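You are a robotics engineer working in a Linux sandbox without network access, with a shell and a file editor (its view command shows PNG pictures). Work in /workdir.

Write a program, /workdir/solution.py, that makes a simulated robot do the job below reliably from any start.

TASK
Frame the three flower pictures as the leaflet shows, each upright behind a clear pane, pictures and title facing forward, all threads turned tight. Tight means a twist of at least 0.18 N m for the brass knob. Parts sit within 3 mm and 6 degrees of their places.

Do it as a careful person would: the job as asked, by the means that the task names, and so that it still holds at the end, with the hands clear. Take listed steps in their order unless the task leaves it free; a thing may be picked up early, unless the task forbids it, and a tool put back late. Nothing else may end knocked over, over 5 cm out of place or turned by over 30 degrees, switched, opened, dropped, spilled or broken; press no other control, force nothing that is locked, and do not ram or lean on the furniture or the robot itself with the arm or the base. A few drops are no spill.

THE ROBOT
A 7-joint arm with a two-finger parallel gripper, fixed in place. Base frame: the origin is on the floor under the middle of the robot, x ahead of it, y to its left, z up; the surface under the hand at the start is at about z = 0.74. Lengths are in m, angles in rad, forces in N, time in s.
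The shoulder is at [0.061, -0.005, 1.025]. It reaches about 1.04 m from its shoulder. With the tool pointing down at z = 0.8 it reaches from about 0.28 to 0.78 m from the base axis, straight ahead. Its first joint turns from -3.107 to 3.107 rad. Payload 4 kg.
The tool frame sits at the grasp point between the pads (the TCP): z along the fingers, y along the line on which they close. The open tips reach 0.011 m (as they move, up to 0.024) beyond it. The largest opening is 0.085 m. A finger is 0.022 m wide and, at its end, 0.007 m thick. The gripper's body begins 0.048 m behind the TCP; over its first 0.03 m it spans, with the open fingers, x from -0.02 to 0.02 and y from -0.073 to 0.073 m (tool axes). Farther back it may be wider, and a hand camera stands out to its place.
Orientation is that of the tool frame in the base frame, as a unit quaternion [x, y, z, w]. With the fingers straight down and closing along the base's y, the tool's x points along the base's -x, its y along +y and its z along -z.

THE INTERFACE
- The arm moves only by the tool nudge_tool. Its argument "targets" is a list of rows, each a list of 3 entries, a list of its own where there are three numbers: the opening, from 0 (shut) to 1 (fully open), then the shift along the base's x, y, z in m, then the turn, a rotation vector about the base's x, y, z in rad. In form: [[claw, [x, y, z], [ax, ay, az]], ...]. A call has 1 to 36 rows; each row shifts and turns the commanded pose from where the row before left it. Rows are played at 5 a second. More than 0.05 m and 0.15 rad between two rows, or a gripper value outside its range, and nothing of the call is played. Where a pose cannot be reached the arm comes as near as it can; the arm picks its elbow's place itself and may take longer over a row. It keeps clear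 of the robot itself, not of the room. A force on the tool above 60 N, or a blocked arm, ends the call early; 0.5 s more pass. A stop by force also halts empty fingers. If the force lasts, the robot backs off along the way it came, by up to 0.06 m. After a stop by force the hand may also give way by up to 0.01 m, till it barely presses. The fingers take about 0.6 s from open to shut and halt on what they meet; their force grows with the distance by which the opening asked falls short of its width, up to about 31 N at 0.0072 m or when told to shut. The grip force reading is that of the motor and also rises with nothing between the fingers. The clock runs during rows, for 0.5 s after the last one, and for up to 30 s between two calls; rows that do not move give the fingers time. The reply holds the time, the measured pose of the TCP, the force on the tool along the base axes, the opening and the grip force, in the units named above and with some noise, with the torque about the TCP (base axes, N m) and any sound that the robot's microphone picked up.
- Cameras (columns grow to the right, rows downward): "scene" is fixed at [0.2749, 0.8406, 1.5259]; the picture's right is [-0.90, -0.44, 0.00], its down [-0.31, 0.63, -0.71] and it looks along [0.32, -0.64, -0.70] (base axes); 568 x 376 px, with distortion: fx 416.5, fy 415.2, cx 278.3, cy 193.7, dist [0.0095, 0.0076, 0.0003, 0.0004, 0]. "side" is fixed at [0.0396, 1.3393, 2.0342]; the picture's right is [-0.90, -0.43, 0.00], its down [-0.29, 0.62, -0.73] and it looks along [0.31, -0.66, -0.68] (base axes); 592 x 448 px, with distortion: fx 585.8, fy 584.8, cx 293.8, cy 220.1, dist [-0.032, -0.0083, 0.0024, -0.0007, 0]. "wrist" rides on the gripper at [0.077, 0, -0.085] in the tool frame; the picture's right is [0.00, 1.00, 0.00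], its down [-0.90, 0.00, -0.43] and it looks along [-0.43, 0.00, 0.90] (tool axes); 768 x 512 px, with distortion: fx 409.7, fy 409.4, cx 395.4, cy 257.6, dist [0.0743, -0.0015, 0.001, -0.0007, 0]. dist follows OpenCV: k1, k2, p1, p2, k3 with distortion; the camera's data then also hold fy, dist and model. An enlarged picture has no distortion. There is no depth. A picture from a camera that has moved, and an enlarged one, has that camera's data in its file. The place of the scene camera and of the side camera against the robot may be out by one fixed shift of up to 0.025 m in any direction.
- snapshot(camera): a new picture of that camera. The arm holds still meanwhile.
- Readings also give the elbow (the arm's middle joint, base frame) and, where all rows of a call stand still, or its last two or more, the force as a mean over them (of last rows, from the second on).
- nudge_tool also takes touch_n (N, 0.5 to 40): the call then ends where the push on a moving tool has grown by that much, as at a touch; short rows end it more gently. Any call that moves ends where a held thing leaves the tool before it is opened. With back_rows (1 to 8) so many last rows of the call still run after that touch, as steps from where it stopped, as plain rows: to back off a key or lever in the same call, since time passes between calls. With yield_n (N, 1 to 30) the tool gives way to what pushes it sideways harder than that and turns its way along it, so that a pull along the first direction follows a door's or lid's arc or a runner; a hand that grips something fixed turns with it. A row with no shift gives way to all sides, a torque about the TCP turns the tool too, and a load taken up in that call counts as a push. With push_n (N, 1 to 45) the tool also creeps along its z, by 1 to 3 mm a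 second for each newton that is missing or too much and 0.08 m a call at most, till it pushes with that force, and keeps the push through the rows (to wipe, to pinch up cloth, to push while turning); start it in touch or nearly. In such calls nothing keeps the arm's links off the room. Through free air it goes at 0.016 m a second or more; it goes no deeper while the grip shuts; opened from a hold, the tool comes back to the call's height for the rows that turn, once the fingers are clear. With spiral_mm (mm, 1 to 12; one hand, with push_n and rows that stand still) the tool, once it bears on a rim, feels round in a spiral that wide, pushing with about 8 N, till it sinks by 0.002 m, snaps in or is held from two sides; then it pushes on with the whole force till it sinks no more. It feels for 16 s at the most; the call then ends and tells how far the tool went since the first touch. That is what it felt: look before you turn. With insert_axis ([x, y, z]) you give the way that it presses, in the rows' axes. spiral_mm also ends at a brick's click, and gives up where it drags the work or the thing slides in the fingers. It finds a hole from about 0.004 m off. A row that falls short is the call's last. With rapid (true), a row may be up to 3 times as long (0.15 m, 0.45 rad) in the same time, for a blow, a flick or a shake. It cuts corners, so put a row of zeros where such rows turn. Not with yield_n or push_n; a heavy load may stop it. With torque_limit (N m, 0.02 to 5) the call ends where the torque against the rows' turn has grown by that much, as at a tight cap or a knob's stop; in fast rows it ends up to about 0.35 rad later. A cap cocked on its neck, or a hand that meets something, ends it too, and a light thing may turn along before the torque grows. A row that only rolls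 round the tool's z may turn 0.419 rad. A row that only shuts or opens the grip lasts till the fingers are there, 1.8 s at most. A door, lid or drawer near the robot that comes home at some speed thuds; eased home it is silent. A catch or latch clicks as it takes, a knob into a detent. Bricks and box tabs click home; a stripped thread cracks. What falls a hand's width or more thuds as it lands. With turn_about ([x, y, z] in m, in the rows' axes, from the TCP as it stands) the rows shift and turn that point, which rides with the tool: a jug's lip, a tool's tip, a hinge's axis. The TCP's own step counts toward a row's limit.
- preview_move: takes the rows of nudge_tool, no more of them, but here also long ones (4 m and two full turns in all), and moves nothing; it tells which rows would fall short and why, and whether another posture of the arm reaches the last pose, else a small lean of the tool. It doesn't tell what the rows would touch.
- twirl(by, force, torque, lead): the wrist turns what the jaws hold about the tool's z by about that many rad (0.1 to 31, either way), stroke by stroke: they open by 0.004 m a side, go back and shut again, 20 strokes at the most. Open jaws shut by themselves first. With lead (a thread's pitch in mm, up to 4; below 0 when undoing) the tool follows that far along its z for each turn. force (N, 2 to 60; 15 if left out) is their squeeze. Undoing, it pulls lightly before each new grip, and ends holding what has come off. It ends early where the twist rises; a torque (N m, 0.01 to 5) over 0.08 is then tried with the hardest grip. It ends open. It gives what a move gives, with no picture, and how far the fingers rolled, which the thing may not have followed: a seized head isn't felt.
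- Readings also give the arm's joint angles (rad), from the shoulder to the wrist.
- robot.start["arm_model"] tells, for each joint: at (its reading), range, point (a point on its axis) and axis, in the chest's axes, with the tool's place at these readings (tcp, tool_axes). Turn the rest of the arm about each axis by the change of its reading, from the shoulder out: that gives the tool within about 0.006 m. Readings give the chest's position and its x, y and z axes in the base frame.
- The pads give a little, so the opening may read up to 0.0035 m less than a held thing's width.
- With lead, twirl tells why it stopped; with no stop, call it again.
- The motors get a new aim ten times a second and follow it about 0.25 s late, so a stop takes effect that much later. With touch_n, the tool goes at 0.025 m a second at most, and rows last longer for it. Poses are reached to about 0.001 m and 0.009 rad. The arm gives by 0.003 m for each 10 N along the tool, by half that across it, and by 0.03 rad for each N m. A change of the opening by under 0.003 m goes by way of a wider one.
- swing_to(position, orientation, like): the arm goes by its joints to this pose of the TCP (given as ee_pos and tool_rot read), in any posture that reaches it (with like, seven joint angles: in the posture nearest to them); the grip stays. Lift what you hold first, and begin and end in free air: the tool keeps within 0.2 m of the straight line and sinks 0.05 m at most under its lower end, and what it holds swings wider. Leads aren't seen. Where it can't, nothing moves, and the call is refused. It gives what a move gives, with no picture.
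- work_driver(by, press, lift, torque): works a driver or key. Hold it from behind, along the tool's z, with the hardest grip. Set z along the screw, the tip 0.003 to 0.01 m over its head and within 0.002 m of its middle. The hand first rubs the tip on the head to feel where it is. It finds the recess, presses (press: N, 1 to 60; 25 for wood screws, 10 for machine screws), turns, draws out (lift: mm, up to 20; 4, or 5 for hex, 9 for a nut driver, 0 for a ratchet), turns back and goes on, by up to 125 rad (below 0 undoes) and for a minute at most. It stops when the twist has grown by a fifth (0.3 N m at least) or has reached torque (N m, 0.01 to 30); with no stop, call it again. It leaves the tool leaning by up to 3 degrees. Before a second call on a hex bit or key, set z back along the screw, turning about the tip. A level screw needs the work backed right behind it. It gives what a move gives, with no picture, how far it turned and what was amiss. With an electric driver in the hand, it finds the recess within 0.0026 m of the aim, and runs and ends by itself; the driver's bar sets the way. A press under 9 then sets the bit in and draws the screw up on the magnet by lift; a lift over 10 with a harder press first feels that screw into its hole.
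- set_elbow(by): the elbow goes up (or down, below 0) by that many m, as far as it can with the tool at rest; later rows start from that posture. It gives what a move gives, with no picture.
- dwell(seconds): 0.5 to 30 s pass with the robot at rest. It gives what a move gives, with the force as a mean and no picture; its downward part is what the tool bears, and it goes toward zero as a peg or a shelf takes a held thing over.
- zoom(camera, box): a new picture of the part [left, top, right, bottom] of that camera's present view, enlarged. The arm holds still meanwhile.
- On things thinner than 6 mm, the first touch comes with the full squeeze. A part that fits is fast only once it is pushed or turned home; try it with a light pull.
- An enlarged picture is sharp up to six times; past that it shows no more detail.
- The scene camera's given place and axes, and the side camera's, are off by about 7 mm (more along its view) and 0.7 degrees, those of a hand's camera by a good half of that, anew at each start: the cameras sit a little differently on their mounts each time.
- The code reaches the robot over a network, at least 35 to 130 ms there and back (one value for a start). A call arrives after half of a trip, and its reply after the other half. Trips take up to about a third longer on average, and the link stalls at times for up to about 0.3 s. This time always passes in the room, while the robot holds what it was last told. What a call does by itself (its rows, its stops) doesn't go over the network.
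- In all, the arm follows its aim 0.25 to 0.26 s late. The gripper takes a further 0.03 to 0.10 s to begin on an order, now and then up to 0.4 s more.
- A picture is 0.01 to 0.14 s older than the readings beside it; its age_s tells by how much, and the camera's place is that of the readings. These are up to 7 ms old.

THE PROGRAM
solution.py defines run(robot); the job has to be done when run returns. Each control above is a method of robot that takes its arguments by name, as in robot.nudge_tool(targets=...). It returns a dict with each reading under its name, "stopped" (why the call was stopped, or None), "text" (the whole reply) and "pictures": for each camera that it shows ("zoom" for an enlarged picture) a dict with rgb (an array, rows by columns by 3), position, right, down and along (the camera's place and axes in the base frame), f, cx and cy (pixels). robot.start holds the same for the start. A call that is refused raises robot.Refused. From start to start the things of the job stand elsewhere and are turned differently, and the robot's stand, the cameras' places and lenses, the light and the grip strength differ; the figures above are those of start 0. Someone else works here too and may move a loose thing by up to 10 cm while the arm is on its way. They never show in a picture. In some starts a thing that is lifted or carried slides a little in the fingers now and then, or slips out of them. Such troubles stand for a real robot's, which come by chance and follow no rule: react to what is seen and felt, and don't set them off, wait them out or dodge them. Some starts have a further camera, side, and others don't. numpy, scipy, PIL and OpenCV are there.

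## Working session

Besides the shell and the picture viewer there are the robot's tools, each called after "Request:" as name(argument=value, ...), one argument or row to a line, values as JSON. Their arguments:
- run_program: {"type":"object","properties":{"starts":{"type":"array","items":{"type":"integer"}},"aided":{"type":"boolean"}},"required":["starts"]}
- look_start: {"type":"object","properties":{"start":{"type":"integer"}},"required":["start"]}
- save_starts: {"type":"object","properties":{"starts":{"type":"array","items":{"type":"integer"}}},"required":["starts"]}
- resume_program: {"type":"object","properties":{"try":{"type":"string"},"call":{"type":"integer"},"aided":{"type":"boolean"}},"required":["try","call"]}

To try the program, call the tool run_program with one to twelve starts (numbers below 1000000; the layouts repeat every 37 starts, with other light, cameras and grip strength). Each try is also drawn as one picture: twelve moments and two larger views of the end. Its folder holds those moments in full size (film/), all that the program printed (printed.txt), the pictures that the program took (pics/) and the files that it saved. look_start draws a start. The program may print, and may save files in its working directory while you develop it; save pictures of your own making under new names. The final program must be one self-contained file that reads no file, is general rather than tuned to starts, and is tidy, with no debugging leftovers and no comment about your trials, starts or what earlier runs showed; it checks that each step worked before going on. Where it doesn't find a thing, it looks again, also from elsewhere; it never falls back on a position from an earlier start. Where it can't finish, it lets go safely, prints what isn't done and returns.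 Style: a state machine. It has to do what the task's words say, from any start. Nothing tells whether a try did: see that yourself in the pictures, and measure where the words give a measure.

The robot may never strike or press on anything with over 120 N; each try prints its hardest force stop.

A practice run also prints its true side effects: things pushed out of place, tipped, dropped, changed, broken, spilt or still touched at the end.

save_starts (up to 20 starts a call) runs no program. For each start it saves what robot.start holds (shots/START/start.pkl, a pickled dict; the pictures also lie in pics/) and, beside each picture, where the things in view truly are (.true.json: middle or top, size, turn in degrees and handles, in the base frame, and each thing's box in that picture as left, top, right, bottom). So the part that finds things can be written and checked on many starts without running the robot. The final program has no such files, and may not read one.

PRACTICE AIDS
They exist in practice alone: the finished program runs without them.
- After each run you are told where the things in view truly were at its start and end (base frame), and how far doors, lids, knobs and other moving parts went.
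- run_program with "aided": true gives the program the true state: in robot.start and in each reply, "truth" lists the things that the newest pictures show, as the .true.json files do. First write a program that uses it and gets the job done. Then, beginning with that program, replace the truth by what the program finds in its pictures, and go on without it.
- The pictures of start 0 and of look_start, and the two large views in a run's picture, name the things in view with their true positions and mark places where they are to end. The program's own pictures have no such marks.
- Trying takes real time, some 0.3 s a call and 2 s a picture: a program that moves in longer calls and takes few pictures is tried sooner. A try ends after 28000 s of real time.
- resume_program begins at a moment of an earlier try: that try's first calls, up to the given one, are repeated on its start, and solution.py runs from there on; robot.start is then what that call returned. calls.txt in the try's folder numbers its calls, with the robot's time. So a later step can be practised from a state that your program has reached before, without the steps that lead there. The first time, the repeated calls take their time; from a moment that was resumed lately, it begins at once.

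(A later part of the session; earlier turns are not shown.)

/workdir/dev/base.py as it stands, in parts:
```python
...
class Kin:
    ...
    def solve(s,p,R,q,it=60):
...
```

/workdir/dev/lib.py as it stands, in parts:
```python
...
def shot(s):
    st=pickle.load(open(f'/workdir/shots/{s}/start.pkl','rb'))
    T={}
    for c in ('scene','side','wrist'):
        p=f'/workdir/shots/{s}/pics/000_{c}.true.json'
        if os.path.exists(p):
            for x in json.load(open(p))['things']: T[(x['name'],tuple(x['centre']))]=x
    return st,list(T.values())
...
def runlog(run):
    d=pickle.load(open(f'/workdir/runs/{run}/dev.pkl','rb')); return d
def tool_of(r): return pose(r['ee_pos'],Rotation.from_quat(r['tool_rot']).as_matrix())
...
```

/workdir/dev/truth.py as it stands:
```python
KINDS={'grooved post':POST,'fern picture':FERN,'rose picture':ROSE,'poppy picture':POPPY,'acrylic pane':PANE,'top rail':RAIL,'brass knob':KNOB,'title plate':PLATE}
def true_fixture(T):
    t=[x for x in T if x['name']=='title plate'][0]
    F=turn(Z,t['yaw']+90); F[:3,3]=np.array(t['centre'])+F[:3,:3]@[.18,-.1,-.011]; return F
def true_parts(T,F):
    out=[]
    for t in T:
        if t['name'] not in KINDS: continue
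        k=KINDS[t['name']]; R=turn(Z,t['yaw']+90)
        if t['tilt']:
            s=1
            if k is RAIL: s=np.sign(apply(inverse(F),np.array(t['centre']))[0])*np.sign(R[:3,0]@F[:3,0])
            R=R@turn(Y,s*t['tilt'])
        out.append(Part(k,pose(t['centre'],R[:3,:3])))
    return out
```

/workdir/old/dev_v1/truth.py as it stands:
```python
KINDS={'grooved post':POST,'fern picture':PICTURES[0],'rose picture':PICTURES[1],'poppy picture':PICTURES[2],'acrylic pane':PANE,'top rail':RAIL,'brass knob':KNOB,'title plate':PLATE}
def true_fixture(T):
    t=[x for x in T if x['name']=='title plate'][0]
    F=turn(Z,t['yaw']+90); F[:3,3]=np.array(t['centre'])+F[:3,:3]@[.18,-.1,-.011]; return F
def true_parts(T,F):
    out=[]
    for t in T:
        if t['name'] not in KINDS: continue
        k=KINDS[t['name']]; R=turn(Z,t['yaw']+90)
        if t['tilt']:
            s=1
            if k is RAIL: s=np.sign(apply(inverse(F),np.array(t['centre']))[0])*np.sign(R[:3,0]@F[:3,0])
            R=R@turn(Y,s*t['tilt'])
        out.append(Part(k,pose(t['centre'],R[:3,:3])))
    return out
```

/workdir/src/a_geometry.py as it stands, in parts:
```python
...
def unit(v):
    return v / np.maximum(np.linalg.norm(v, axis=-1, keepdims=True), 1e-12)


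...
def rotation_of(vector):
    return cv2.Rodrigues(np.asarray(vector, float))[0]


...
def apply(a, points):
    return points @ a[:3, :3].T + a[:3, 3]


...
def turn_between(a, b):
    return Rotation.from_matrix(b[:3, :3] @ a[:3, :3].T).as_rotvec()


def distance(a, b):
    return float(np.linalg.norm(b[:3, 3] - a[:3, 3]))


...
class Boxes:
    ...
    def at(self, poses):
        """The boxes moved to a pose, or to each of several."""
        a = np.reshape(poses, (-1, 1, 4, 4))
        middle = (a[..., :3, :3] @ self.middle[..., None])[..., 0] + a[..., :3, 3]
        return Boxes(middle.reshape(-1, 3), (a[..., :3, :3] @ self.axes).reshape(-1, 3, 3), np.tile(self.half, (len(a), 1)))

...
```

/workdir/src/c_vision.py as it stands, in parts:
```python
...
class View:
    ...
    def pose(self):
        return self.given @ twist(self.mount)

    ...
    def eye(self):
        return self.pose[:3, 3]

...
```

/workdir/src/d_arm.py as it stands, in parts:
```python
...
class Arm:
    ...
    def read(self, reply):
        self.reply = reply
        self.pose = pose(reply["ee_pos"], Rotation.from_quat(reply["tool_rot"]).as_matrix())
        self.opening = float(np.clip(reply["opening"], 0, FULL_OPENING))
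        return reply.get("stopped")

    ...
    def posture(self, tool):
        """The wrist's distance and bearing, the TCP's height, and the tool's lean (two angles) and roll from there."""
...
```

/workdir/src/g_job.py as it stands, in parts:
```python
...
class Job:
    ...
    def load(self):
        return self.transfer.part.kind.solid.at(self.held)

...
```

```bash
cd /workdir && cat > t10.py <<'E'
exec(open('/workdir/dev/lib.py').read())
d=runlog(sys.argv[1]); a,b=int(sys.argv[2]),int(sys.argv[3]); full=len(sys.argv)>4
st=shot(int(sys.argv[1].split('start')[1])%37)[0]
class R: start=st
arm=Arm(R); L=d['log']
np.set_printoptions(precision=2)
for i,(n,name,kw,r) in enumerate(L):
    if not a<=n<=b: continue
    big=name in('swing_to','set_elbow') or name=='nudge_tool' and i and L[i-1][1]=='preview_move'
    if 'ee_pos' in r and (big or full and name!='snapshot'): print(n,name[:5],len(kw.get('targets',[])),f"{r['time']:.0f}",np.array(r['joint angles']),'elb',r['elbow'][2],'post',arm.posture(tool_of(r)),(r['stopped'] or '')[:60],r['wrist_force'] if full else '')
    elif full and name=='preview_move': print(n,r['text'][:150])
E
python - <<'E'
import pickle
st=pickle.load(open('/workdir/shots/1/start.pkl','rb'))
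import numpy as np; np.set_printoptions(precision=3,suppress=True)
for k,v in st['arm_model'].items(): print(k,np.array(v) if not isinstance(v,str) else v)
E
python t10.py 014_start1 0 300; cut -c1-200 runs/014_start1/notes.txt | tail -n 12
```

```text
at [-0.418  0.47   0.375  1.34  -0.169  1.362 -2.349]
range [[-3.054  3.054]
 [-2.199  2.199]
 [-3.054  3.054]
 [ 0.035  2.531]
 [-3.054  3.054]
 [-2.042  2.042]
 [-3.054  3.054]]
point [[ 0.06   0.    -0.128]
 [ 0.058 -0.005  0.   ]
 [ 0.142 -0.049  0.188]
 [ 0.234 -0.084  0.374]
 [ 0.381 -0.224  0.33 ]
 [ 0.454 -0.298  0.308]
 [ 0.454 -0.298  0.141]]
axis [[ 0.     0.     1.   ]
 [ 0.406  0.914  0.   ]
 [-0.414  0.184 -0.892]
 [ 0.676  0.718 -0.166]
 [-0.688  0.696  0.206]
 [ 0.711  0.703 -0.001]
 [ 0.     0.002  1.   ]]
slides [False False False False False False False]
tcp [ 0.454 -0.298 -0.001]
tool_axes [[-1.    -0.001  0.   ]
 [-0.001  1.    -0.002]
 [-0.    -0.002 -1.   ]]
3 nudge 24 13 [-0.75 -0.06  0.18  2.03 -0.08  0.74  0.21] elb 1.4439 post [ 0.27 -0.93  1.04  0.07 -0.43  0.16]  
6 nudge 14 16 [-1.12  0.49 -0.    1.97 -1.04  1.09  2.37] elb 1.3954 post [ 0.4  -1.12  0.95  0.87  0.07  1.66]  
9 nudge 21 21 [ 0.03  0.1   0.15  1.87  0.32  0.84 -0.82] elb 1.4451 post [ 0.33 -0.1   1.04 -0.26 -0.35 -0.66]  
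12 nudge 10 24 [ 0.33  0.37  0.05  1.55  0.46  0.89 -1.02] elb 1.4162 post [ 0.45  0.29  1.04 -0.38 -0.36 -0.81]  
15 nudge 12 27 [-0.13  0.52  0.21  1.46  0.05  1.09 -1.09] elb 1.391 post [ 0.5  -0.26  0.96 -0.15 -0.08 -1.12]  
18 nudge 36 41 [-2.34  0.71 -0.21  2.04 -0.82  1.35  2.73] elb 1.3423 post [ 0.39 -2.19  0.95  0.99  0.69  2.19]  
22 nudge 36 50 [-0.32  0.43 -0.12  1.85  0.15  1.4  -0.39] elb 1.4094 post [ 0.41 -0.23  0.94 -0.13  0.52 -0.29]  
26 nudge 5 58 [ 1.19  0.85  0.01  1.58  1.1   1.46 -2.45] elb 1.3026 post [ 0.52  1.19  0.95 -1.14  0.35 -1.86]  
29 nudge 15 75 [ 0.76  0.53  0.23  2.32  0.54  1.32 -2.85] elb 1.3893 post [ 0.3   0.59  0.96 -0.66  0.92 -2.52]  
32 nudge 31 82 [-0.68  0.2   0.4   1.7  -0.04  1.32  0.68] elb 1.4379 post [ 0.38 -1.    1.03 -0.04  0.06  0.6 ]  
35 nudge 8 92 [-0.48  0.58  0.36  1.83 -0.22  1.03  0.16] elb 1.3746 post [ 0.44 -0.72  0.85  0.01  0.26 -0.07]  
44 nudge 25 105 [ 1.18  1.18  1.44  2.    0.65  0.04 -1.92] elb 1.1797 post [ 0.41  0.39  1.01 -1.21 -0.51 -1.17]  
57 nudge 36 137 [-0.79  0.57  0.46  1.89 -0.16  0.98  0.55] elb 1.3766 post [ 0.43 -1.11  0.85 -0.08  0.25  0.33]  
67 nudge 32 152 [ 1.1   1.46  1.34  2.3   0.03 -0.4  -1.56] elb 1.0638 post [ 0.32  0.27  0.9  -1.14 -0.65 -1.05]  
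68 set_e 0 157 [ 0.5   0.89  0.32  2.29 -1.03 -1.09 -0.13] elb 1.2883 post [ 0.32  0.27  0.9  -1.14 -0.65 -1.05]  
80 nudge 29 184 [-1.35  0.47 -0.45  2.03 -2.84 -0.7   3.06] elb 1.4002 post [ 0.37 -1.01  0.85  0.   -0.    0.22]  
90 nudge 36 199 [-2.44  1.07 -1.55  2.16 -2.71 -0.65  0.06] elb 1.2329 post [ 0.33 -1.57  0.94  0.82  0.19 -2.29]  
95 nudge 12 212 [-3.06  1.92 -2.32  2.17 -2.26 -1.54 -2.67] elb 0.8845 post [ 0.34 -2.54  0.94  0.75  0.63  2.27]  
96 set_e 0 213 [-3.06  1.92 -2.32  2.17 -2.26 -1.54 -2.67] elb 0.8838 post [ 0.34 -2.54  0.94  0.75  0.63  2.27]  
100 nudge 36 222 [-2.32  1.22 -2.21  1.97 -2.36 -1.75 -0.58] elb 1.1727 post [ 0.31 -1.55  1.    0.23  0.14 -2.24]  
104 nudge 8 239 [-1.64  1.34 -1.81  2.03 -1.89 -1.68  1.93] elb 1.1269 post [ 0.36 -0.85  0.86 -0.    0.    0.07]  
105 set_e 0 242 [-1.51  0.61 -0.94  2.04 -2.48 -0.84  2.54] elb 1.3745 post [ 0.36 -0.85  0.86 -0.   -0.    0.07]  
114 nudge 33 257 [ 0.5   1.2  -0.22  2.05 -1.92 -1.72 -0.15] elb 1.1799 post [ 0.36  0.67  0.87 -1.43  0.63 -1.98]  
125 nudge 20 276 [-0.62  0.31 -0.7   1.97 -2.68 -0.95  1.51] elb 1.4265 post [ 0.35 -0.07  0.94 -0.17 -0.06 -1.24]  
134 nudge 10 286 [-0.9   0.55 -0.83  1.55 -2.58 -1.11  2.3 ] elb 1.3878 post [ 0.46 -0.38  0.98 -0.07 -0.16 -0.41]  
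145 nudge 16 305 [-1.61  0.7  -0.75  1.84 -2.77 -1.03  2.36] elb 1.349 post [ 0.43 -1.11  0.85  0.09  0.25 -0.36]  
154 nudge 36 321 [ 0.49  1.14 -0.28  2.1  -1.91 -1.51 -0.17] elb 1.1998 post [ 0.35  0.71  0.82 -1.17  0.57 -2.02]  
164 nudge 5 331 [ 0.36  0.69 -0.52  2.15 -2.09 -1.43  0.18] elb 1.3507 post [ 0.36  0.74  0.9  -0.86  0.44 -2.04]  
174 nudge 36 346 [-1.3   0.64 -1.1   1.52 -3.06 -1.46 -0.94] elb 1.3684 post [ 0.46 -0.66  1.03  0.38  0.33  2.63]  
188 nudge 36 377 [-0.54  0.99 -1.27  1.22 -1.94 -1.77  0.09] elb 1.2611 post [ 0.56 -0.02  0.96 -0.37  0.05 -2.47]  
198 nudge 11 393 [-0.52  0.72 -1.15  1.93 -1.34 -1.46  1.  ] elb 1.3441 post [ 0.39  0.23  1.03 -0.89 -0.56 -1.01]  
219 swing 0 428 [ 0.3   0.16  0.19  1.48  0.29  1.28 -0.96] elb 1.4408 post [ 0.38  0.15  1.13 -0.32 -0.23 -0.94]  
221 swing 0 431 [ 0.36  0.16  0.26  1.48  0.27  1.27 -0.94] elb 1.4393 post [ 0.38  0.15  1.13 -0.31 -0.23 -0.93]  
223 swing 0 434 [ 0.36  0.15  0.26  1.48  0.27  1.27 -0.94] elb 1.4409 post [ 0.38  0.15  1.14 -0.31 -0.23 -0.93]  
225 swing 0 436 [ 0.36  0.16  0.25  1.48  0.28  1.27 -0.95] elb 1.4404 post [ 0.38  0.15  1.14 -0.32 -0.23 -0.94]  
227 swing 0 439 [ 0.35  0.15  0.25  1.48  0.28  1.27 -0.94] elb 1.442 post [ 0.38  0.15  1.14 -0.31 -0.23 -0.93]  
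229 swing 0 442 [ 0.35  0.16  0.24  1.48  0.28  1.28 -0.95] elb 1.4401 post [ 0.38  0.15  1.14 -0.31 -0.23 -0.94]  
231 swing 0 444 [ 0.34  0.16  0.24  1.48  0.28  1.28 -0.95] elb 1.4391 post [ 0.38  0.15  1.14 -0.31 -0.23 -0.94]  
233 swing 0 447 [ 0.34  0.16  0.23  1.48  0.28  1.27 -0.95] elb 1.4418 post [ 0.38  0.15  1.13 -0.31 -0.23 -0.93]  
235 swing 0 450 [ 0.34  0.16  0.23  1.48  0.28  1.28 -0.95] elb 1.4367 post [ 0.38  0.15  1.13 -0.31 -0.23 -0.93]  
237 swing 0 452 [ 0.33  0.15  0.23  1.48  0.28  1.27 -0.95] elb 1.441 post [ 0.38  0.15  1.14 -0.31 -0.24 -0.94]  
#229 t442 == check_foot real 654
#231 t444 SETBACK in check_foot there is no way for the arm
#231 t444 == recover real 656
#231 t444 == check_foot real 656
#233 t447 SETBACK in check_foot there is no way for the arm
#233 t447 == recover real 658
#233 t447 == check_foot real 658
#235 t450 SETBACK in check_foot there is no way for the arm
#235 t450 == recover real 660
#235 t450 == check_foot real 660
#237 t452 SETBACK in check_foot there is no way for the arm
#237 t452 == give_up real 663
```

```bash
cd /workdir && cat > dev/dls.py <<'E'
class Model:
    def __init__(s,st):
        m=st['arm_model']; s.at=np.array(m['at']); s.P=np.array(m['point'])+st['chest position']; s.A=unit(np.array(m['axis'])); s.R=np.array(m['range'])
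        s.T=pose(np.array(m['tcp'])+st['chest position'],Rotation.from_matrix(np.array(m['tool_axes']).T).as_matrix())
    def fk(s,q,jac=False):
        M=np.eye(4); J=[]
        for i in range(7):
            J.append((M[:3,:3]@s.A[i],apply(M,s.P[i]))); R=rotation_of(s.A[i]*(q[i]-s.at[i])); M=M@pose(s.P[i]-R@s.P[i],R)
        T=M@s.T
        return (T,np.array([np.r_[np.cross(a,T[:3,3]-p),a] for a,p in J]).T) if jac else T
    def follow(s,q,poses,lam=1e-3,w=np.ones(7),sub=3):
        q=np.array(q,float)
        for T in poses:
            for it in range(12):
                C,J=s.fk(q,True); e=np.r_[T[:3,3]-C[:3,3],turn_between(C,T)]
                if np.abs(e).max()<1e-4: break
                Jw=J*w; dq=w*(Jw.T@np.linalg.solve(Jw@Jw.T+lam*np.eye(6),e)); dq*=min(1,.2/np.abs(dq).max()); q=np.clip(q+dq,*s.R.T)
        return q
E
cat > t11.py <<'E'
exec(open('/workdir/dev/lib.py').read()); exec(open('dev/dls.py').read())
np.set_printoptions(precision=2)
for run in ('014_start1','014_start5'):
  L=runlog(run)['log']; M=Model(shot(int(run.split('start')[1]))[0]); last=None
  for n,name,kw,r in L:
    if name=='nudge_tool' and last is not None and len(kw['targets'])>12 and not r['stopped'] and n<320:
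        q=np.array(last['joint angles']); T=M.fk(q); ps=[]
        for c,d,w in kw['targets']:
            for k in range(2): T=pose(T[:3,3]+np.array(d)/2,rotation_of(np.array(w)/2)@T[:3,:3]); ps.append(T)
        print(n,'err',M.follow(q,ps)-r['joint angles'],'real',np.array(r['joint angles']),'fk',round(distance(M.fk(r['joint angles']),tool_of(r)),3))
    if 'joint angles' in r: last=r
E
python t11.py; python t10.py 014_start5 308 346 1 | grep -v ' nudge [1-6] '
```

```text
6 err [ 0.02  0.    0.03 -0.   -0.    0.01  0.  ] real [-1.12  0.49 -0.    1.97 -1.04  1.09  2.37] fk 0.0
9 err [ 0.01  0.    0.01 -0.    0.01  0.   -0.01] real [ 0.03  0.1   0.15  1.87  0.32  0.84 -0.82] fk 0.001
18 err [ 0.01  0.    0.   -0.   -0.   -0.   -0.  ] real [-2.34  0.71 -0.21  2.04 -0.82  1.35  2.73] fk 0.0
22 err [ 0.  0.  0.  0. -0. -0.  0.] real [-0.32  0.43 -0.12  1.85  0.15  1.4  -0.39] fk 0.001
23 err [-0.    0.   -0.01  0.01  0.01  0.   -0.01] real [ 1.11  0.64 -0.02  1.91  0.91  1.31 -2.59] fk 0.0
29 err [ 0.   -0.   -0.   -0.01 -0.    0.01 -0.  ] real [ 0.76  0.53  0.23  2.32  0.54  1.32 -2.85] fk 0.0
32 err [-0.01 -0.   -0.01  0.01  0.01 -0.01  0.  ] real [-0.68  0.2   0.4   1.7  -0.04  1.32  0.68] fk 0.001
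44 err [ 0.01 -0.01  0.    0.01  0.01 -0.01 -0.01] real [ 1.18  1.18  1.44  2.    0.65  0.04 -1.92] fk 0.0
51 err [ 0.    0.01 -0.   -0.01  0.04  0.01 -0.05] real [ 1.17  1.58  1.32  2.    0.39 -0.07 -2.05] fk 0.001
57 err [-0.   -0.    0.01  0.   -0.    0.    0.  ] real [-0.79  0.57  0.46  1.89 -0.16  0.98  0.55] fk 0.001
67 err [ 0.01  0.02  0.02 -0.    0.07  0.01 -0.08] real [ 1.1   1.46  1.34  2.3   0.03 -0.4  -1.56] fk 0.001
80 err [-0.01  0.01 -0.01 -0.01  0.01 -0.01 -0.01] real [-1.35  0.47 -0.45  2.03 -2.84 -0.7   3.06] fk 0.001
90 err [ 0.01 -0.17  0.15  0.   -0.35  0.05  0.36] real [-2.44  1.07 -1.55  2.16 -2.71 -0.65  0.06] fk 0.0
100 err [ 0.24  0.22 -0.28  0.01  0.06 -0.29 -0.33] real [-2.32  1.22 -2.21  1.97 -2.36 -1.75 -0.58] fk 0.0
101 err [ 0.2   0.21 -0.17  0.    0.09 -0.33 -0.18] real [-1.74  0.85 -2.06  1.96 -2.04 -1.72  1.43] fk 0.0
114 err [-0.04  0.02 -0.06 -0.01  0.02 -0.06 -0.03] real [ 0.5   1.2  -0.22  2.05 -1.92 -1.72 -0.15] fk 0.0
125 err [-0.03  0.01 -0.03 -0.    0.02 -0.   -0.01] real [-0.62  0.31 -0.7   1.97 -2.68 -0.95  1.51] fk 0.001
145 err [ 0.03 -0.02  0.05 -0.   -0.04  0.01  0.04] real [-1.61  0.7  -0.75  1.84 -2.77 -1.03  2.36] fk 0.0
154 err [ 0.   -0.   -0.    0.01 -0.   -0.   -0.  ] real [ 0.49  1.14 -0.28  2.1  -1.91 -1.51 -0.17] fk 0.0
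174 err [ 0.    0.   -0.    0.    0.01  0.01  0.  ] real [-1.3   0.64 -1.1   1.52 -3.06 -1.46 -0.94] fk 0.0
175 err [-0.   -0.06  0.09  0.   -0.11  0.01  0.08] real [-1.78  1.11 -1.5   1.48 -2.95 -1.19 -1.83] fk 0.001
181 err [ 0.  0.  0. -0.  0. -0. -0.] real [-1.77  1.36 -1.45  1.63 -2.62 -1.02 -1.88] fk 0.001
188 err [-0.01  0.11 -0.21 -0.01  0.17 -0.15 -0.05] real [-0.54  0.99 -1.27  1.22 -1.94 -1.77  0.09] fk 0.001
189 err [-0.    0.01 -0.01 -0.01  0.   -0.01  0.01] real [ 0.23  1.19 -0.93  1.34 -1.28 -1.72  0.9 ] fk 0.001
7 err [ 0.02 -0.01  0.02 -0.01 -0.02  0.01  0.02] real [-0.63  0.96 -0.88  1.36 -0.23  0.87  1.53] fk 0.0
10 err [ 0.   -0.   -0.    0.01  0.01 -0.01 -0.01] real [ 0.48  0.47 -0.01  1.33  0.25  0.96 -0.59] fk 0.002
19 err [ 0.04  0.03  0.06  0.01  0.01 -0.05 -0.02] real [ 2.04  0.9   0.77  2.16  1.71  0.59 -3.  ] fk 0.0
22 err [-0.    0.01 -0.01 -0.    0.01 -0.01 -0.01] real [-0.73  0.39 -0.38  2.02 -0.8   0.65  1.4 ] fk 0.001
29 err [-0.01  0.   -0.01 -0.   -0.    0.01  0.  ] real [ 0.51  0.2  -0.04  2.07  0.87  1.09 -2.12] fk 0.001
32 err [ 0. -0. -0. -0.  0.  0. -0.] real [-0.86  0.31  0.05  2.15 -0.86  1.02  2.33] fk 0.001
35 err [ 0.1  -0.04  0.14  0.01 -0.42 -0.06  0.4 ] real [-0.94  0.54 -0.63  2.2   0.96  0.15  2.65] fk 0.001
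45 err [ 0.    0.01  0.02 -0.01 -0.01  0.02 -0.  ] real [ 1.45  1.01  1.28  1.57 -0.87  0.19 -0.13] fk 0.001
51 err [ 0.    0.    0.    0.   -0.01 -0.    0.01] real [ 1.33  1.15  0.96  1.64 -0.91 -0.15 -0.18] fk 0.001
57 err [-0.01 -0.   -0.02 -0.    0.   -0.02 -0.  ] real [ 0.23  0.49  0.72  2.3  -1.53  0.47 -1.35] fk 0.0
66 err [ 0.   -0.   -0.01 -0.    0.   -0.01  0.  ] real [ 1.42  1.26  1.51  1.86 -2.18  0.5   1.01] fk 0.001
78 err [-0.03 -0.   -0.04 -0.01 -0.34 -0.02  0.35] real [ 0.08  0.42  0.14  2.29 -2.71  0.05 -0.09] fk 0.001
88 err [ 0. -0.  0.  0.  0. -0.  0.] real [ 1.27  1.19  1.5   2.03 -2.41  0.7   1.39] fk 0.001
101 err [ 0.15 -0.1   0.48  0.01 -0.36  0.09  0.21] real [-0.24  1.15 -0.78  0.91 -2.57 -1.72  2.77] fk 0.0
110 err [ 0.02 -0.01  0.02 -0.   -0.01  0.01 -0.01] real [-0.28  0.69 -0.7   2.09 -0.58 -0.85  0.69] fk 0.001
115 err [ 0. -0.  0.  0.  0. -0. -0.] real [-0.21  1.09 -0.6   2.09 -0.31 -1.2   0.57] fk 0.001
121 err [-0.   -0.   -0.    0.01  0.    0.   -0.  ] real [ 0.83  1.19 -0.78  1.14 -1.25 -1.38  1.15] fk 0.0
157 err [-0.   -0.    0.    0.01 -0.01  0.01 -0.  ] real [ 0.    1.01 -1.28  0.89 -1.92 -1.49  2.3 ] fk 0.0
162 err [-0.    0.   -0.01  0.    0.01 -0.   -0.  ] real [-0.05  1.11 -1.22  1.11 -1.85 -1.3   2.15] fk 0.001
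167 err [-0.    0.   -0.01  0.    0.   -0.01 -0.  ] real [ 0.56  1.19 -0.84  1.21 -1.12 -1.25  1.22] fk 0.001
176 err [ 0.01 -0.01  0.01  0.    0.    0.01 -0.01] real [-0.35  0.7  -1.04  1.86 -1.09 -0.85  1.26] fk 0.001
192 err [ 0.01 -0.01  0.01 -0.   -0.   -0.   -0.  ] real [-0.73  0.97 -1.25  1.48 -1.94 -1.    2.46] fk 0.001
201 err [-0.01 -0.   -0.01  0.02  0.01  0.   -0.01] real [ 0.23  0.96 -1.09  0.81 -1.97 -1.44  2.21] fk 0.0
207 err [ 0.   -0.01  0.02  0.   -0.02  0.01  0.01] real [ 0.17  1.05 -1.07  1.04 -1.88 -1.26  2.03] fk 0.0
212 err [ 0.    0.   -0.01  0.    0.02 -0.01 -0.02] real [-0.62  1.05 -1.22  1.24 -1.97 -1.06  2.6 ] fk 0.001
221 err [-0.    0.   -0.01  0.01  0.01  0.   -0.  ] real [-0.05  0.9  -1.16  1.09 -2.   -1.31  2.19] fk 0.001
236 err [-0.    0.   -0.01 -0.01 -0.   -0.01  0.01] real [-0.07  0.99 -1.06  1.31 -1.87 -1.1   2.  ] fk 0.0
247 err [-0.01  0.   -0.    0.01  0.    0.01 -0.  ] real [-0.76  0.91 -1.24  1.54 -2.05 -1.06  2.48] fk 0.001
262 err [-0. -0. -0. -0.  0. -0.  0.] real [-0.26  0.97 -1.12  1.27 -2.02 -1.16  2.26] fk 0.001
268 err [ 0.01 -0.    0.01 -0.   -0.01  0.    0.01] real [ 0.17  0.85 -0.6   1.06 -2.51 -1.35 -0.44] fk 0.001
269 err [ 0.03 -0.01  0.08  0.01 -0.07  0.02  0.03] real [ 0.44  0.99 -0.24  0.97 -2.71 -1.36 -2.28] fk 0.0
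288 err [ 0.06 -0.17  0.27  0.   -0.4   0.06  0.3 ] real [-0.81  1.5  -1.32  1.45 -2.66 -0.93 -1.74] fk 0.0
311 err [ 0.   -0.    0.01 -0.   -0.01 -0.    0.01] real [ 0.07  0.54 -0.43  2.   -2.83 -0.33 -3.06] fk 0.0
310 every row is in reach
311 nudge 15 510 [ 0.07  0.54 -0.43  2.   -2.83 -0.33 -3.06] elb 1.388 post [ 0.39  0.38  0.85  0.13 -0.32  0.38]  [-0.3, -0.2, 0.4]
319 would fall short: row 6, 7, 8, 9 (row 6: joint 5, 7 at its end (1 is at the shoulder); short by 0.043 m and 0.052 rad; another posture of the arm reac
320 nudge 8 520 [-0.12  0.2  -0.65  1.41 -3.06 -1.4  -2.91] elb 1.4403 post [ 0.38  0.4   1.13  0.06 -0.17  0.36]  [-0.4, 0.3, -1.2]
324 every row is in reach
325 nudge 13 525 [-0.43  1.   -0.98  1.65 -2.56 -0.87 -1.96] elb 1.2553 post [0.49 0.12 0.81 0.34 0.05 1.72]  [-0.7, 0.2, -0.5]
333 every row is in reach
334 nudge 7 534 [-0.49  0.76 -0.89  1.85 -2.71 -0.63 -2.36] elb 1.3339 post [ 0.43  0.08  0.85  0.33 -0.11  1.23]  [-0.3, -1.0, -0.6]
342 would fall short: row 10, 11, 12, 13, 14, 15, 16 (row 10: joint 5, 7 at its end (1 is at the shoulder); short by 0.013 m and 0.052 rad; another postur
343 every row is in reach
344 nudge 36 550 [-0.07  1.06 -1.31  1.17 -2.02 -1.37  0.19] elb 1.2368 post [ 0.57  0.42  0.94  0.   -0.22 -2.34]  [-0.4, -0.1, -0.6]
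345 nudge 25 555 [ 0.34  1.17 -1.3   0.64 -1.74 -1.54  2.2 ] elb 1.1946 post [ 0.66  0.6   0.97 -0.2  -0.29 -0.6 ]  [0.3, -0.5, 0.4]
```

```bash
cd /workdir && python t10.py 014_start1 84 92 1; cut -c1-220 runs/014_start1/notes.txt | sed -n '/#188 /,/#223 /p' | head -40; python - <<'E'
exec(open('/workdir/dev/lib.py').read()); exec(open('/workdir/dev/dls.py').read())
M=Model(shot(1)[0]); T,J=M.fk(np.zeros(7),True); print(T); print(J[3:].T)
for n,name,kw,r in runlog('014_start1')['log']:
    if n in (91,): print(r['text'])
E
```

```text
84 nudge 4 188 [-1.46  0.66 -0.62  2.08 -2.47 -0.61  2.72] elb 1.3622 post [ 0.37 -1.02  0.8   0.   -0.    0.23]  [0.5, -0.5, -0.2]
85 nudge 3 189 [-1.44  0.68 -0.6   2.08 -2.44 -0.58  2.69] elb 1.3525 post [ 0.37 -1.01  0.78  0.   -0.    0.22]  [-0.5, -0.1, -0.3]
86 nudge 2 190 [-1.44  0.68 -0.6   2.08 -2.44 -0.58  2.69] elb 1.3525 post [ 0.37 -1.01  0.78  0.   -0.    0.22]  [-0.4, 0.7, 0.4]
87 nudge 4 191 [-1.52  0.64 -0.72  2.06 -2.47 -0.68  2.7 ] elb 1.3668 post [ 0.37 -1.01  0.81  0.   -0.    0.22]  [0.4, 0.0, -1.3]
88 would fall short: row 17, 18, 19, 20, 21, 22, 23, 24 (row 17: joint 2, 7 at its end (1 is at the shoulder); short by 0.01 m and 0.105 rad; another pos
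89 every row is in reach
90 nudge 36 199 [-2.44  1.07 -1.55  2.16 -2.71 -0.65  0.06] elb 1.2329 post [ 0.33 -1.57  0.94  0.82  0.19 -2.29]  [-0.3, -0.3, -0.5]
91 nudge 32 206 [-2.89  1.87 -1.25  2.29 -2.75 -0.29 -1.45] elb 0.9102 post [ 0.29 -2.03  0.9   1.52  0.33  1.86] stopped in row 30: the held thing left the tool; the command [-0.2, 0.6, -0.3]
[[-1.    -0.     0.     0.06 ]
 [ 0.    -1.    -0.     0.001]
 [ 0.    -0.     1.     2.07 ]
 [ 0.     0.     0.     1.   ]]
[[ 0.  0.  1.]
 [-0.  1.  0.]
 [-0.  0. -1.]
 [ 0.  1.  0.]
 [-0.  0. -1.]
 [ 0.  1.  0.]
 [-0.  0. -1.]]
time: 205.7
ee_pos: [0.2331, -0.3315, 0.8963]
tool_rot: [0.711, -0.063, 0.691, 0.112]
wrist_force: [-0.2, 0.6, -0.3]
torque: [0.03, -0.01, -0.01]
opening: 0.0
grasp_force: 34.5
joint angles: [-2.894, 1.868, -1.25, 2.293, -2.752, -0.295, -1.447]
elbow: [-0.3335, -0.0896, 0.9102]
joints allow a turn about the tool's z of: [1.92, -5.236]
chest position: [0.0002, 0.0001, 1.0249]
chest axes: [[1.0, 0.0, 0.0], [0.0, 1.0, 0.0], [0.0, 0.0, 1.0]]
stopped in row 30: the held thing left the tool; the commanded pose is now the measured one
```

```bash
cd /workdir && cut -c1-220 runs/014_start1/notes.txt | sed -n '/#185 /,/#223 /p' | head -40; grep -E 'held' runs/014_start1/notes.txt runs/014_start16/notes.txt | cut -c15-150 | head -24
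```

```text
#185 t368 put 0.753 [-0.3 0.0 -0.7 | -2 -1 1] foot 0.708 [-0.2 0.5 0.0 | -0 0 -0] 0.001
#185 t368 == choose real 574
#185 t368 plan fern picture [-0.07   0.34   0.056] to [0.006 0.096 0.076] tilt 60 cost 0.384 fall 0.048
#186 t368 PREVIEW would fall short: row 20, 21, 22, 23, 24, 25, 26, 27, 28, 29, 30, 31, 32, 33, 34, 35, 36 (row 20: joint 5, 7 at its end (1 is at the shoulder); short by 0.022 m and 0.105 rad; another posture of the a
#190 t382 seen 0.652 [-0.3 -0.3 0.0 | -0 0 2]
#194 t387 at grasp False [-0.3 -0.1 1.3 | -1 -1 2] [-0.3, -0.2, 0.1]
#195 t389 gripped 0.081 42.400 [0.0 -0.4 0.7 | -1 3 -2] [-1.0, -0.1, 3.4]
#196 t390 == carry real 597
#199 t393 held 0.974 [-0.3 0.2 0.0 | -2 -1 -0] end [-0.2 -0.2 -0.2 | -1 1 -1] 0.081
#201 t396 over [ -0.3   0.1 120. ] [2. 1. 1.] [-0.9, 0.3, -0.1] [0.0, 0.0, 0.02] 
#202 t398 entry False [  0.9   0.1 113.7] [ 5. -2.  2.] [0.1, 0.4, -0.6] [-0.01, 0.01, 0.0] stopped in row 7: the force on the tool changed by as much a
#202 t398 seat False [  0.9   0.1 113.7] [ 5. -2.  2.] [0.1, 0.4, -0.6] [-0.01, 0.01, 0.0] stopped in row 7: the force on the tool changed by as much a
#204 t399 held 1.000 [-0.2 0.1 -0.0 | -2 -1 0] end [-0.2 -0.2 -0.2 | -1 1 -1] 0.081
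#206 t401 over [ -0.2   0.6 119.4] [ 2.  3. -2.] [-1.2, -0.3, -0.9] [-0.01, 0.02, 0.02] 
#207 t403 entry False [  1.7  -0.4 114.3] [ 0.  4. -3.] [-0.1, -0.7, 1.4] [0.02, -0.02, 0.02] stopped in row 6: the force on the tool changed by as much a
#207 t403 seat False [  1.7  -0.4 114.3] [ 0.  4. -3.] [-0.1, -0.7, 1.4] [0.02, -0.02, 0.02] stopped in row 6: the force on the tool changed by as much a
#209 t404 held 0.974 [-0.2 0.1 0.0 | -1 -0 0] end [-0.1 -0.2 -0.2 | -1 0 -1] 0.081
#211 t406 over [  0.9   0.4 118.8] [ 0.  4. -3.] [-0.4, 0.2, -0.1] [0.01, 0.01, 0.03] 
#212 t407 over [ -0.1  -0.8 118.6] [ 1.  4. -4.] [-0.8, -0.3, -0.7] [0.02, 0.01, -0.02] 
#213 t409 entry True [ -0.1   0.1 105.4] [ 0.  4. -3.] [0.6, 0.3, -0.2] [-0.01, 0.0, -0.04] 
#214 t412 seat True [ 0.  -0.7 46.4] [-1. -0. -0.] [1.0, -1.1, -0.2] [-0.03, -0.05, 0.02] 
#217 t414 put 0.932 [-0.0 -0.0 0.1 | -0 0 4] foot 0.833 [-0.7 0.3 0.0 | 0 -0 -1] 0.001
#217 t414 == check_foot real 633
#219 t428 SETBACK in check_foot there is no way for the arm
#219 t428 == recover real 643
#219 t428 == check_foot real 643
#221 t431 SETBACK in check_foot there is no way for the arm
#221 t431 == recover real 645
#221 t431 == check_foot real 645
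#223 t434 SETBACK in check_foot there is no way for the arm
1/notes.txt:#45 t105 held 0.711 [-0.8 0.0 -0.1 | -0 2 -2] end [-0.1 -0.2 -0.7 | -2 -2 0] 0.022
1/notes.txt:#45 t105 held? 0.817 [-3.6 0.0 1.9 | -0 -61 -1] end [-3.7 -0.1 -4.0 | -1 61 0]
1/notes.txt:#69 t157 held 0.898 [-0.2 0.1 -0.2 | 1 -1 3] end [-0.3 0.0 -0.2 | 3 1 -0] 0.022
1/notes.txt:#91 t206 SETBACK in carry the arm did not get there (stopped in row 30: the held thing left the tool; the commanded pose is 
1/notes.txt:#115 t257 held 0.676 [-0.6 -0.1 0.2 | -0 4 0] end [0.6 0.1 -0.5 | 0 -4 -0] 0.022
1/notes.txt:#115 t257 held? 0.835 [-2.5 -0.1 1.6 | -0 -20 0] end [-0.4 0.1 -2.5 | 0 20 -0]
1/notes.txt:#135 t286 held 0.921 [-0.4 0.1 0.4 | -3 -2 -0] end [-0.5 -0.4 -0.5 | -3 2 -0] 0.022
1/notes.txt:#156 t322 held 0.794 [0.2 0.1 -0.4 | 1 2 2] end [-0.0 0.3 0.3 | -2 -2 0] 0.028
1/notes.txt:#176 t350 held 0.392 [-0.7 0.0 -0.4 | 0 16 0] end [-0.0 0.8 -0.3 | 16 0 -0] 0.028
1/notes.txt:#176 t350 held? 0.812 [-0.6 0.1 0.8 | -0 70 -0] end [0.1 7.3 -0.6 | 70 -0 -0]
1/notes.txt:#199 t393 held 0.974 [-0.3 0.2 0.0 | -2 -1 -0] end [-0.2 -0.2 -0.2 | -1 1 -1] 0.081
1/notes.txt:#204 t399 held 1.000 [-0.2 0.1 -0.0 | -2 -1 0] end [-0.2 -0.2 -0.2 | -1 1 -1] 0.081
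1/notes.txt:#209 t404 held 0.974 [-0.2 0.1 0.0 | -1 -0 0] end [-0.1 -0.2 -0.2 | -1 0 -1] 0.081
16/notes.txt:#45 t114 held 0.723 [-0.2 -0.1 -0.5 | -0 1 -0] end [-0.5 0.0 -0.1 | -1 -1 -0] 0.022
16/notes.txt:#45 t114 held? 0.821 [-2.4 -0.2 -0.5 | -0 -71 0] end [-6.6 0.2 -2.1 | 0 71 -0]
16/notes.txt:#65 t157 held 0.827 [-0.2 0.0 -0.4 | 0 -4 2] end [-0.6 0.1 -0.1 | 2 4 -0] 0.022
16/notes.txt:#88 t198 held 0.805 [-1.0 0.1 0.0 | 0 2 -0] end [0.2 -0.2 -0.9 | -0 -2 0] 0.022
16/notes.txt:#118 t233 held 0.951 [-0.4 0.0 0.8 | -2 -1 0] end [0.2 -0.6 -0.8 | -1 -2 -0] 0.028
16/notes.txt:#136 t259 held 0.848 [-0.4 0.0 -0.3 | -1 -3 -0] end [-0.8 -0.1 0.2 | -1 3 -0] 0.022
16/notes.txt:#158 t293 held 0.800 [-1.1 -0.1 0.8 | -0 -0 0] end [0.7 0.2 -1.1 | 0 0 -0] 0.022
16/notes.txt:#183 t322 held 0.915 [-0.4 -0.1 1.1 | -1 -0 -0] end [-0.3 -0.1 -1.2 | -1 0 0] 0.022
16/notes.txt:#203 t355 held 0.952 [0.8 -0.0 0.2 | 1 -8 -2] end [-0.2 -0.1 0.6 | -1 8 2] 0.081
16/notes.txt:#227 t386 held 0.926 [0.3 -0.0 0.0 | -0 -5 0] end [-0.2 0.0 0.1 | 0 5 -0] 0.081
16/notes.txt:#247 t412 held 0.943 [-0.4 -0.3 0.0 | 0 -3 2] end [-0.7 0.4 -0.2 | 1 3 -2] 0.081
```

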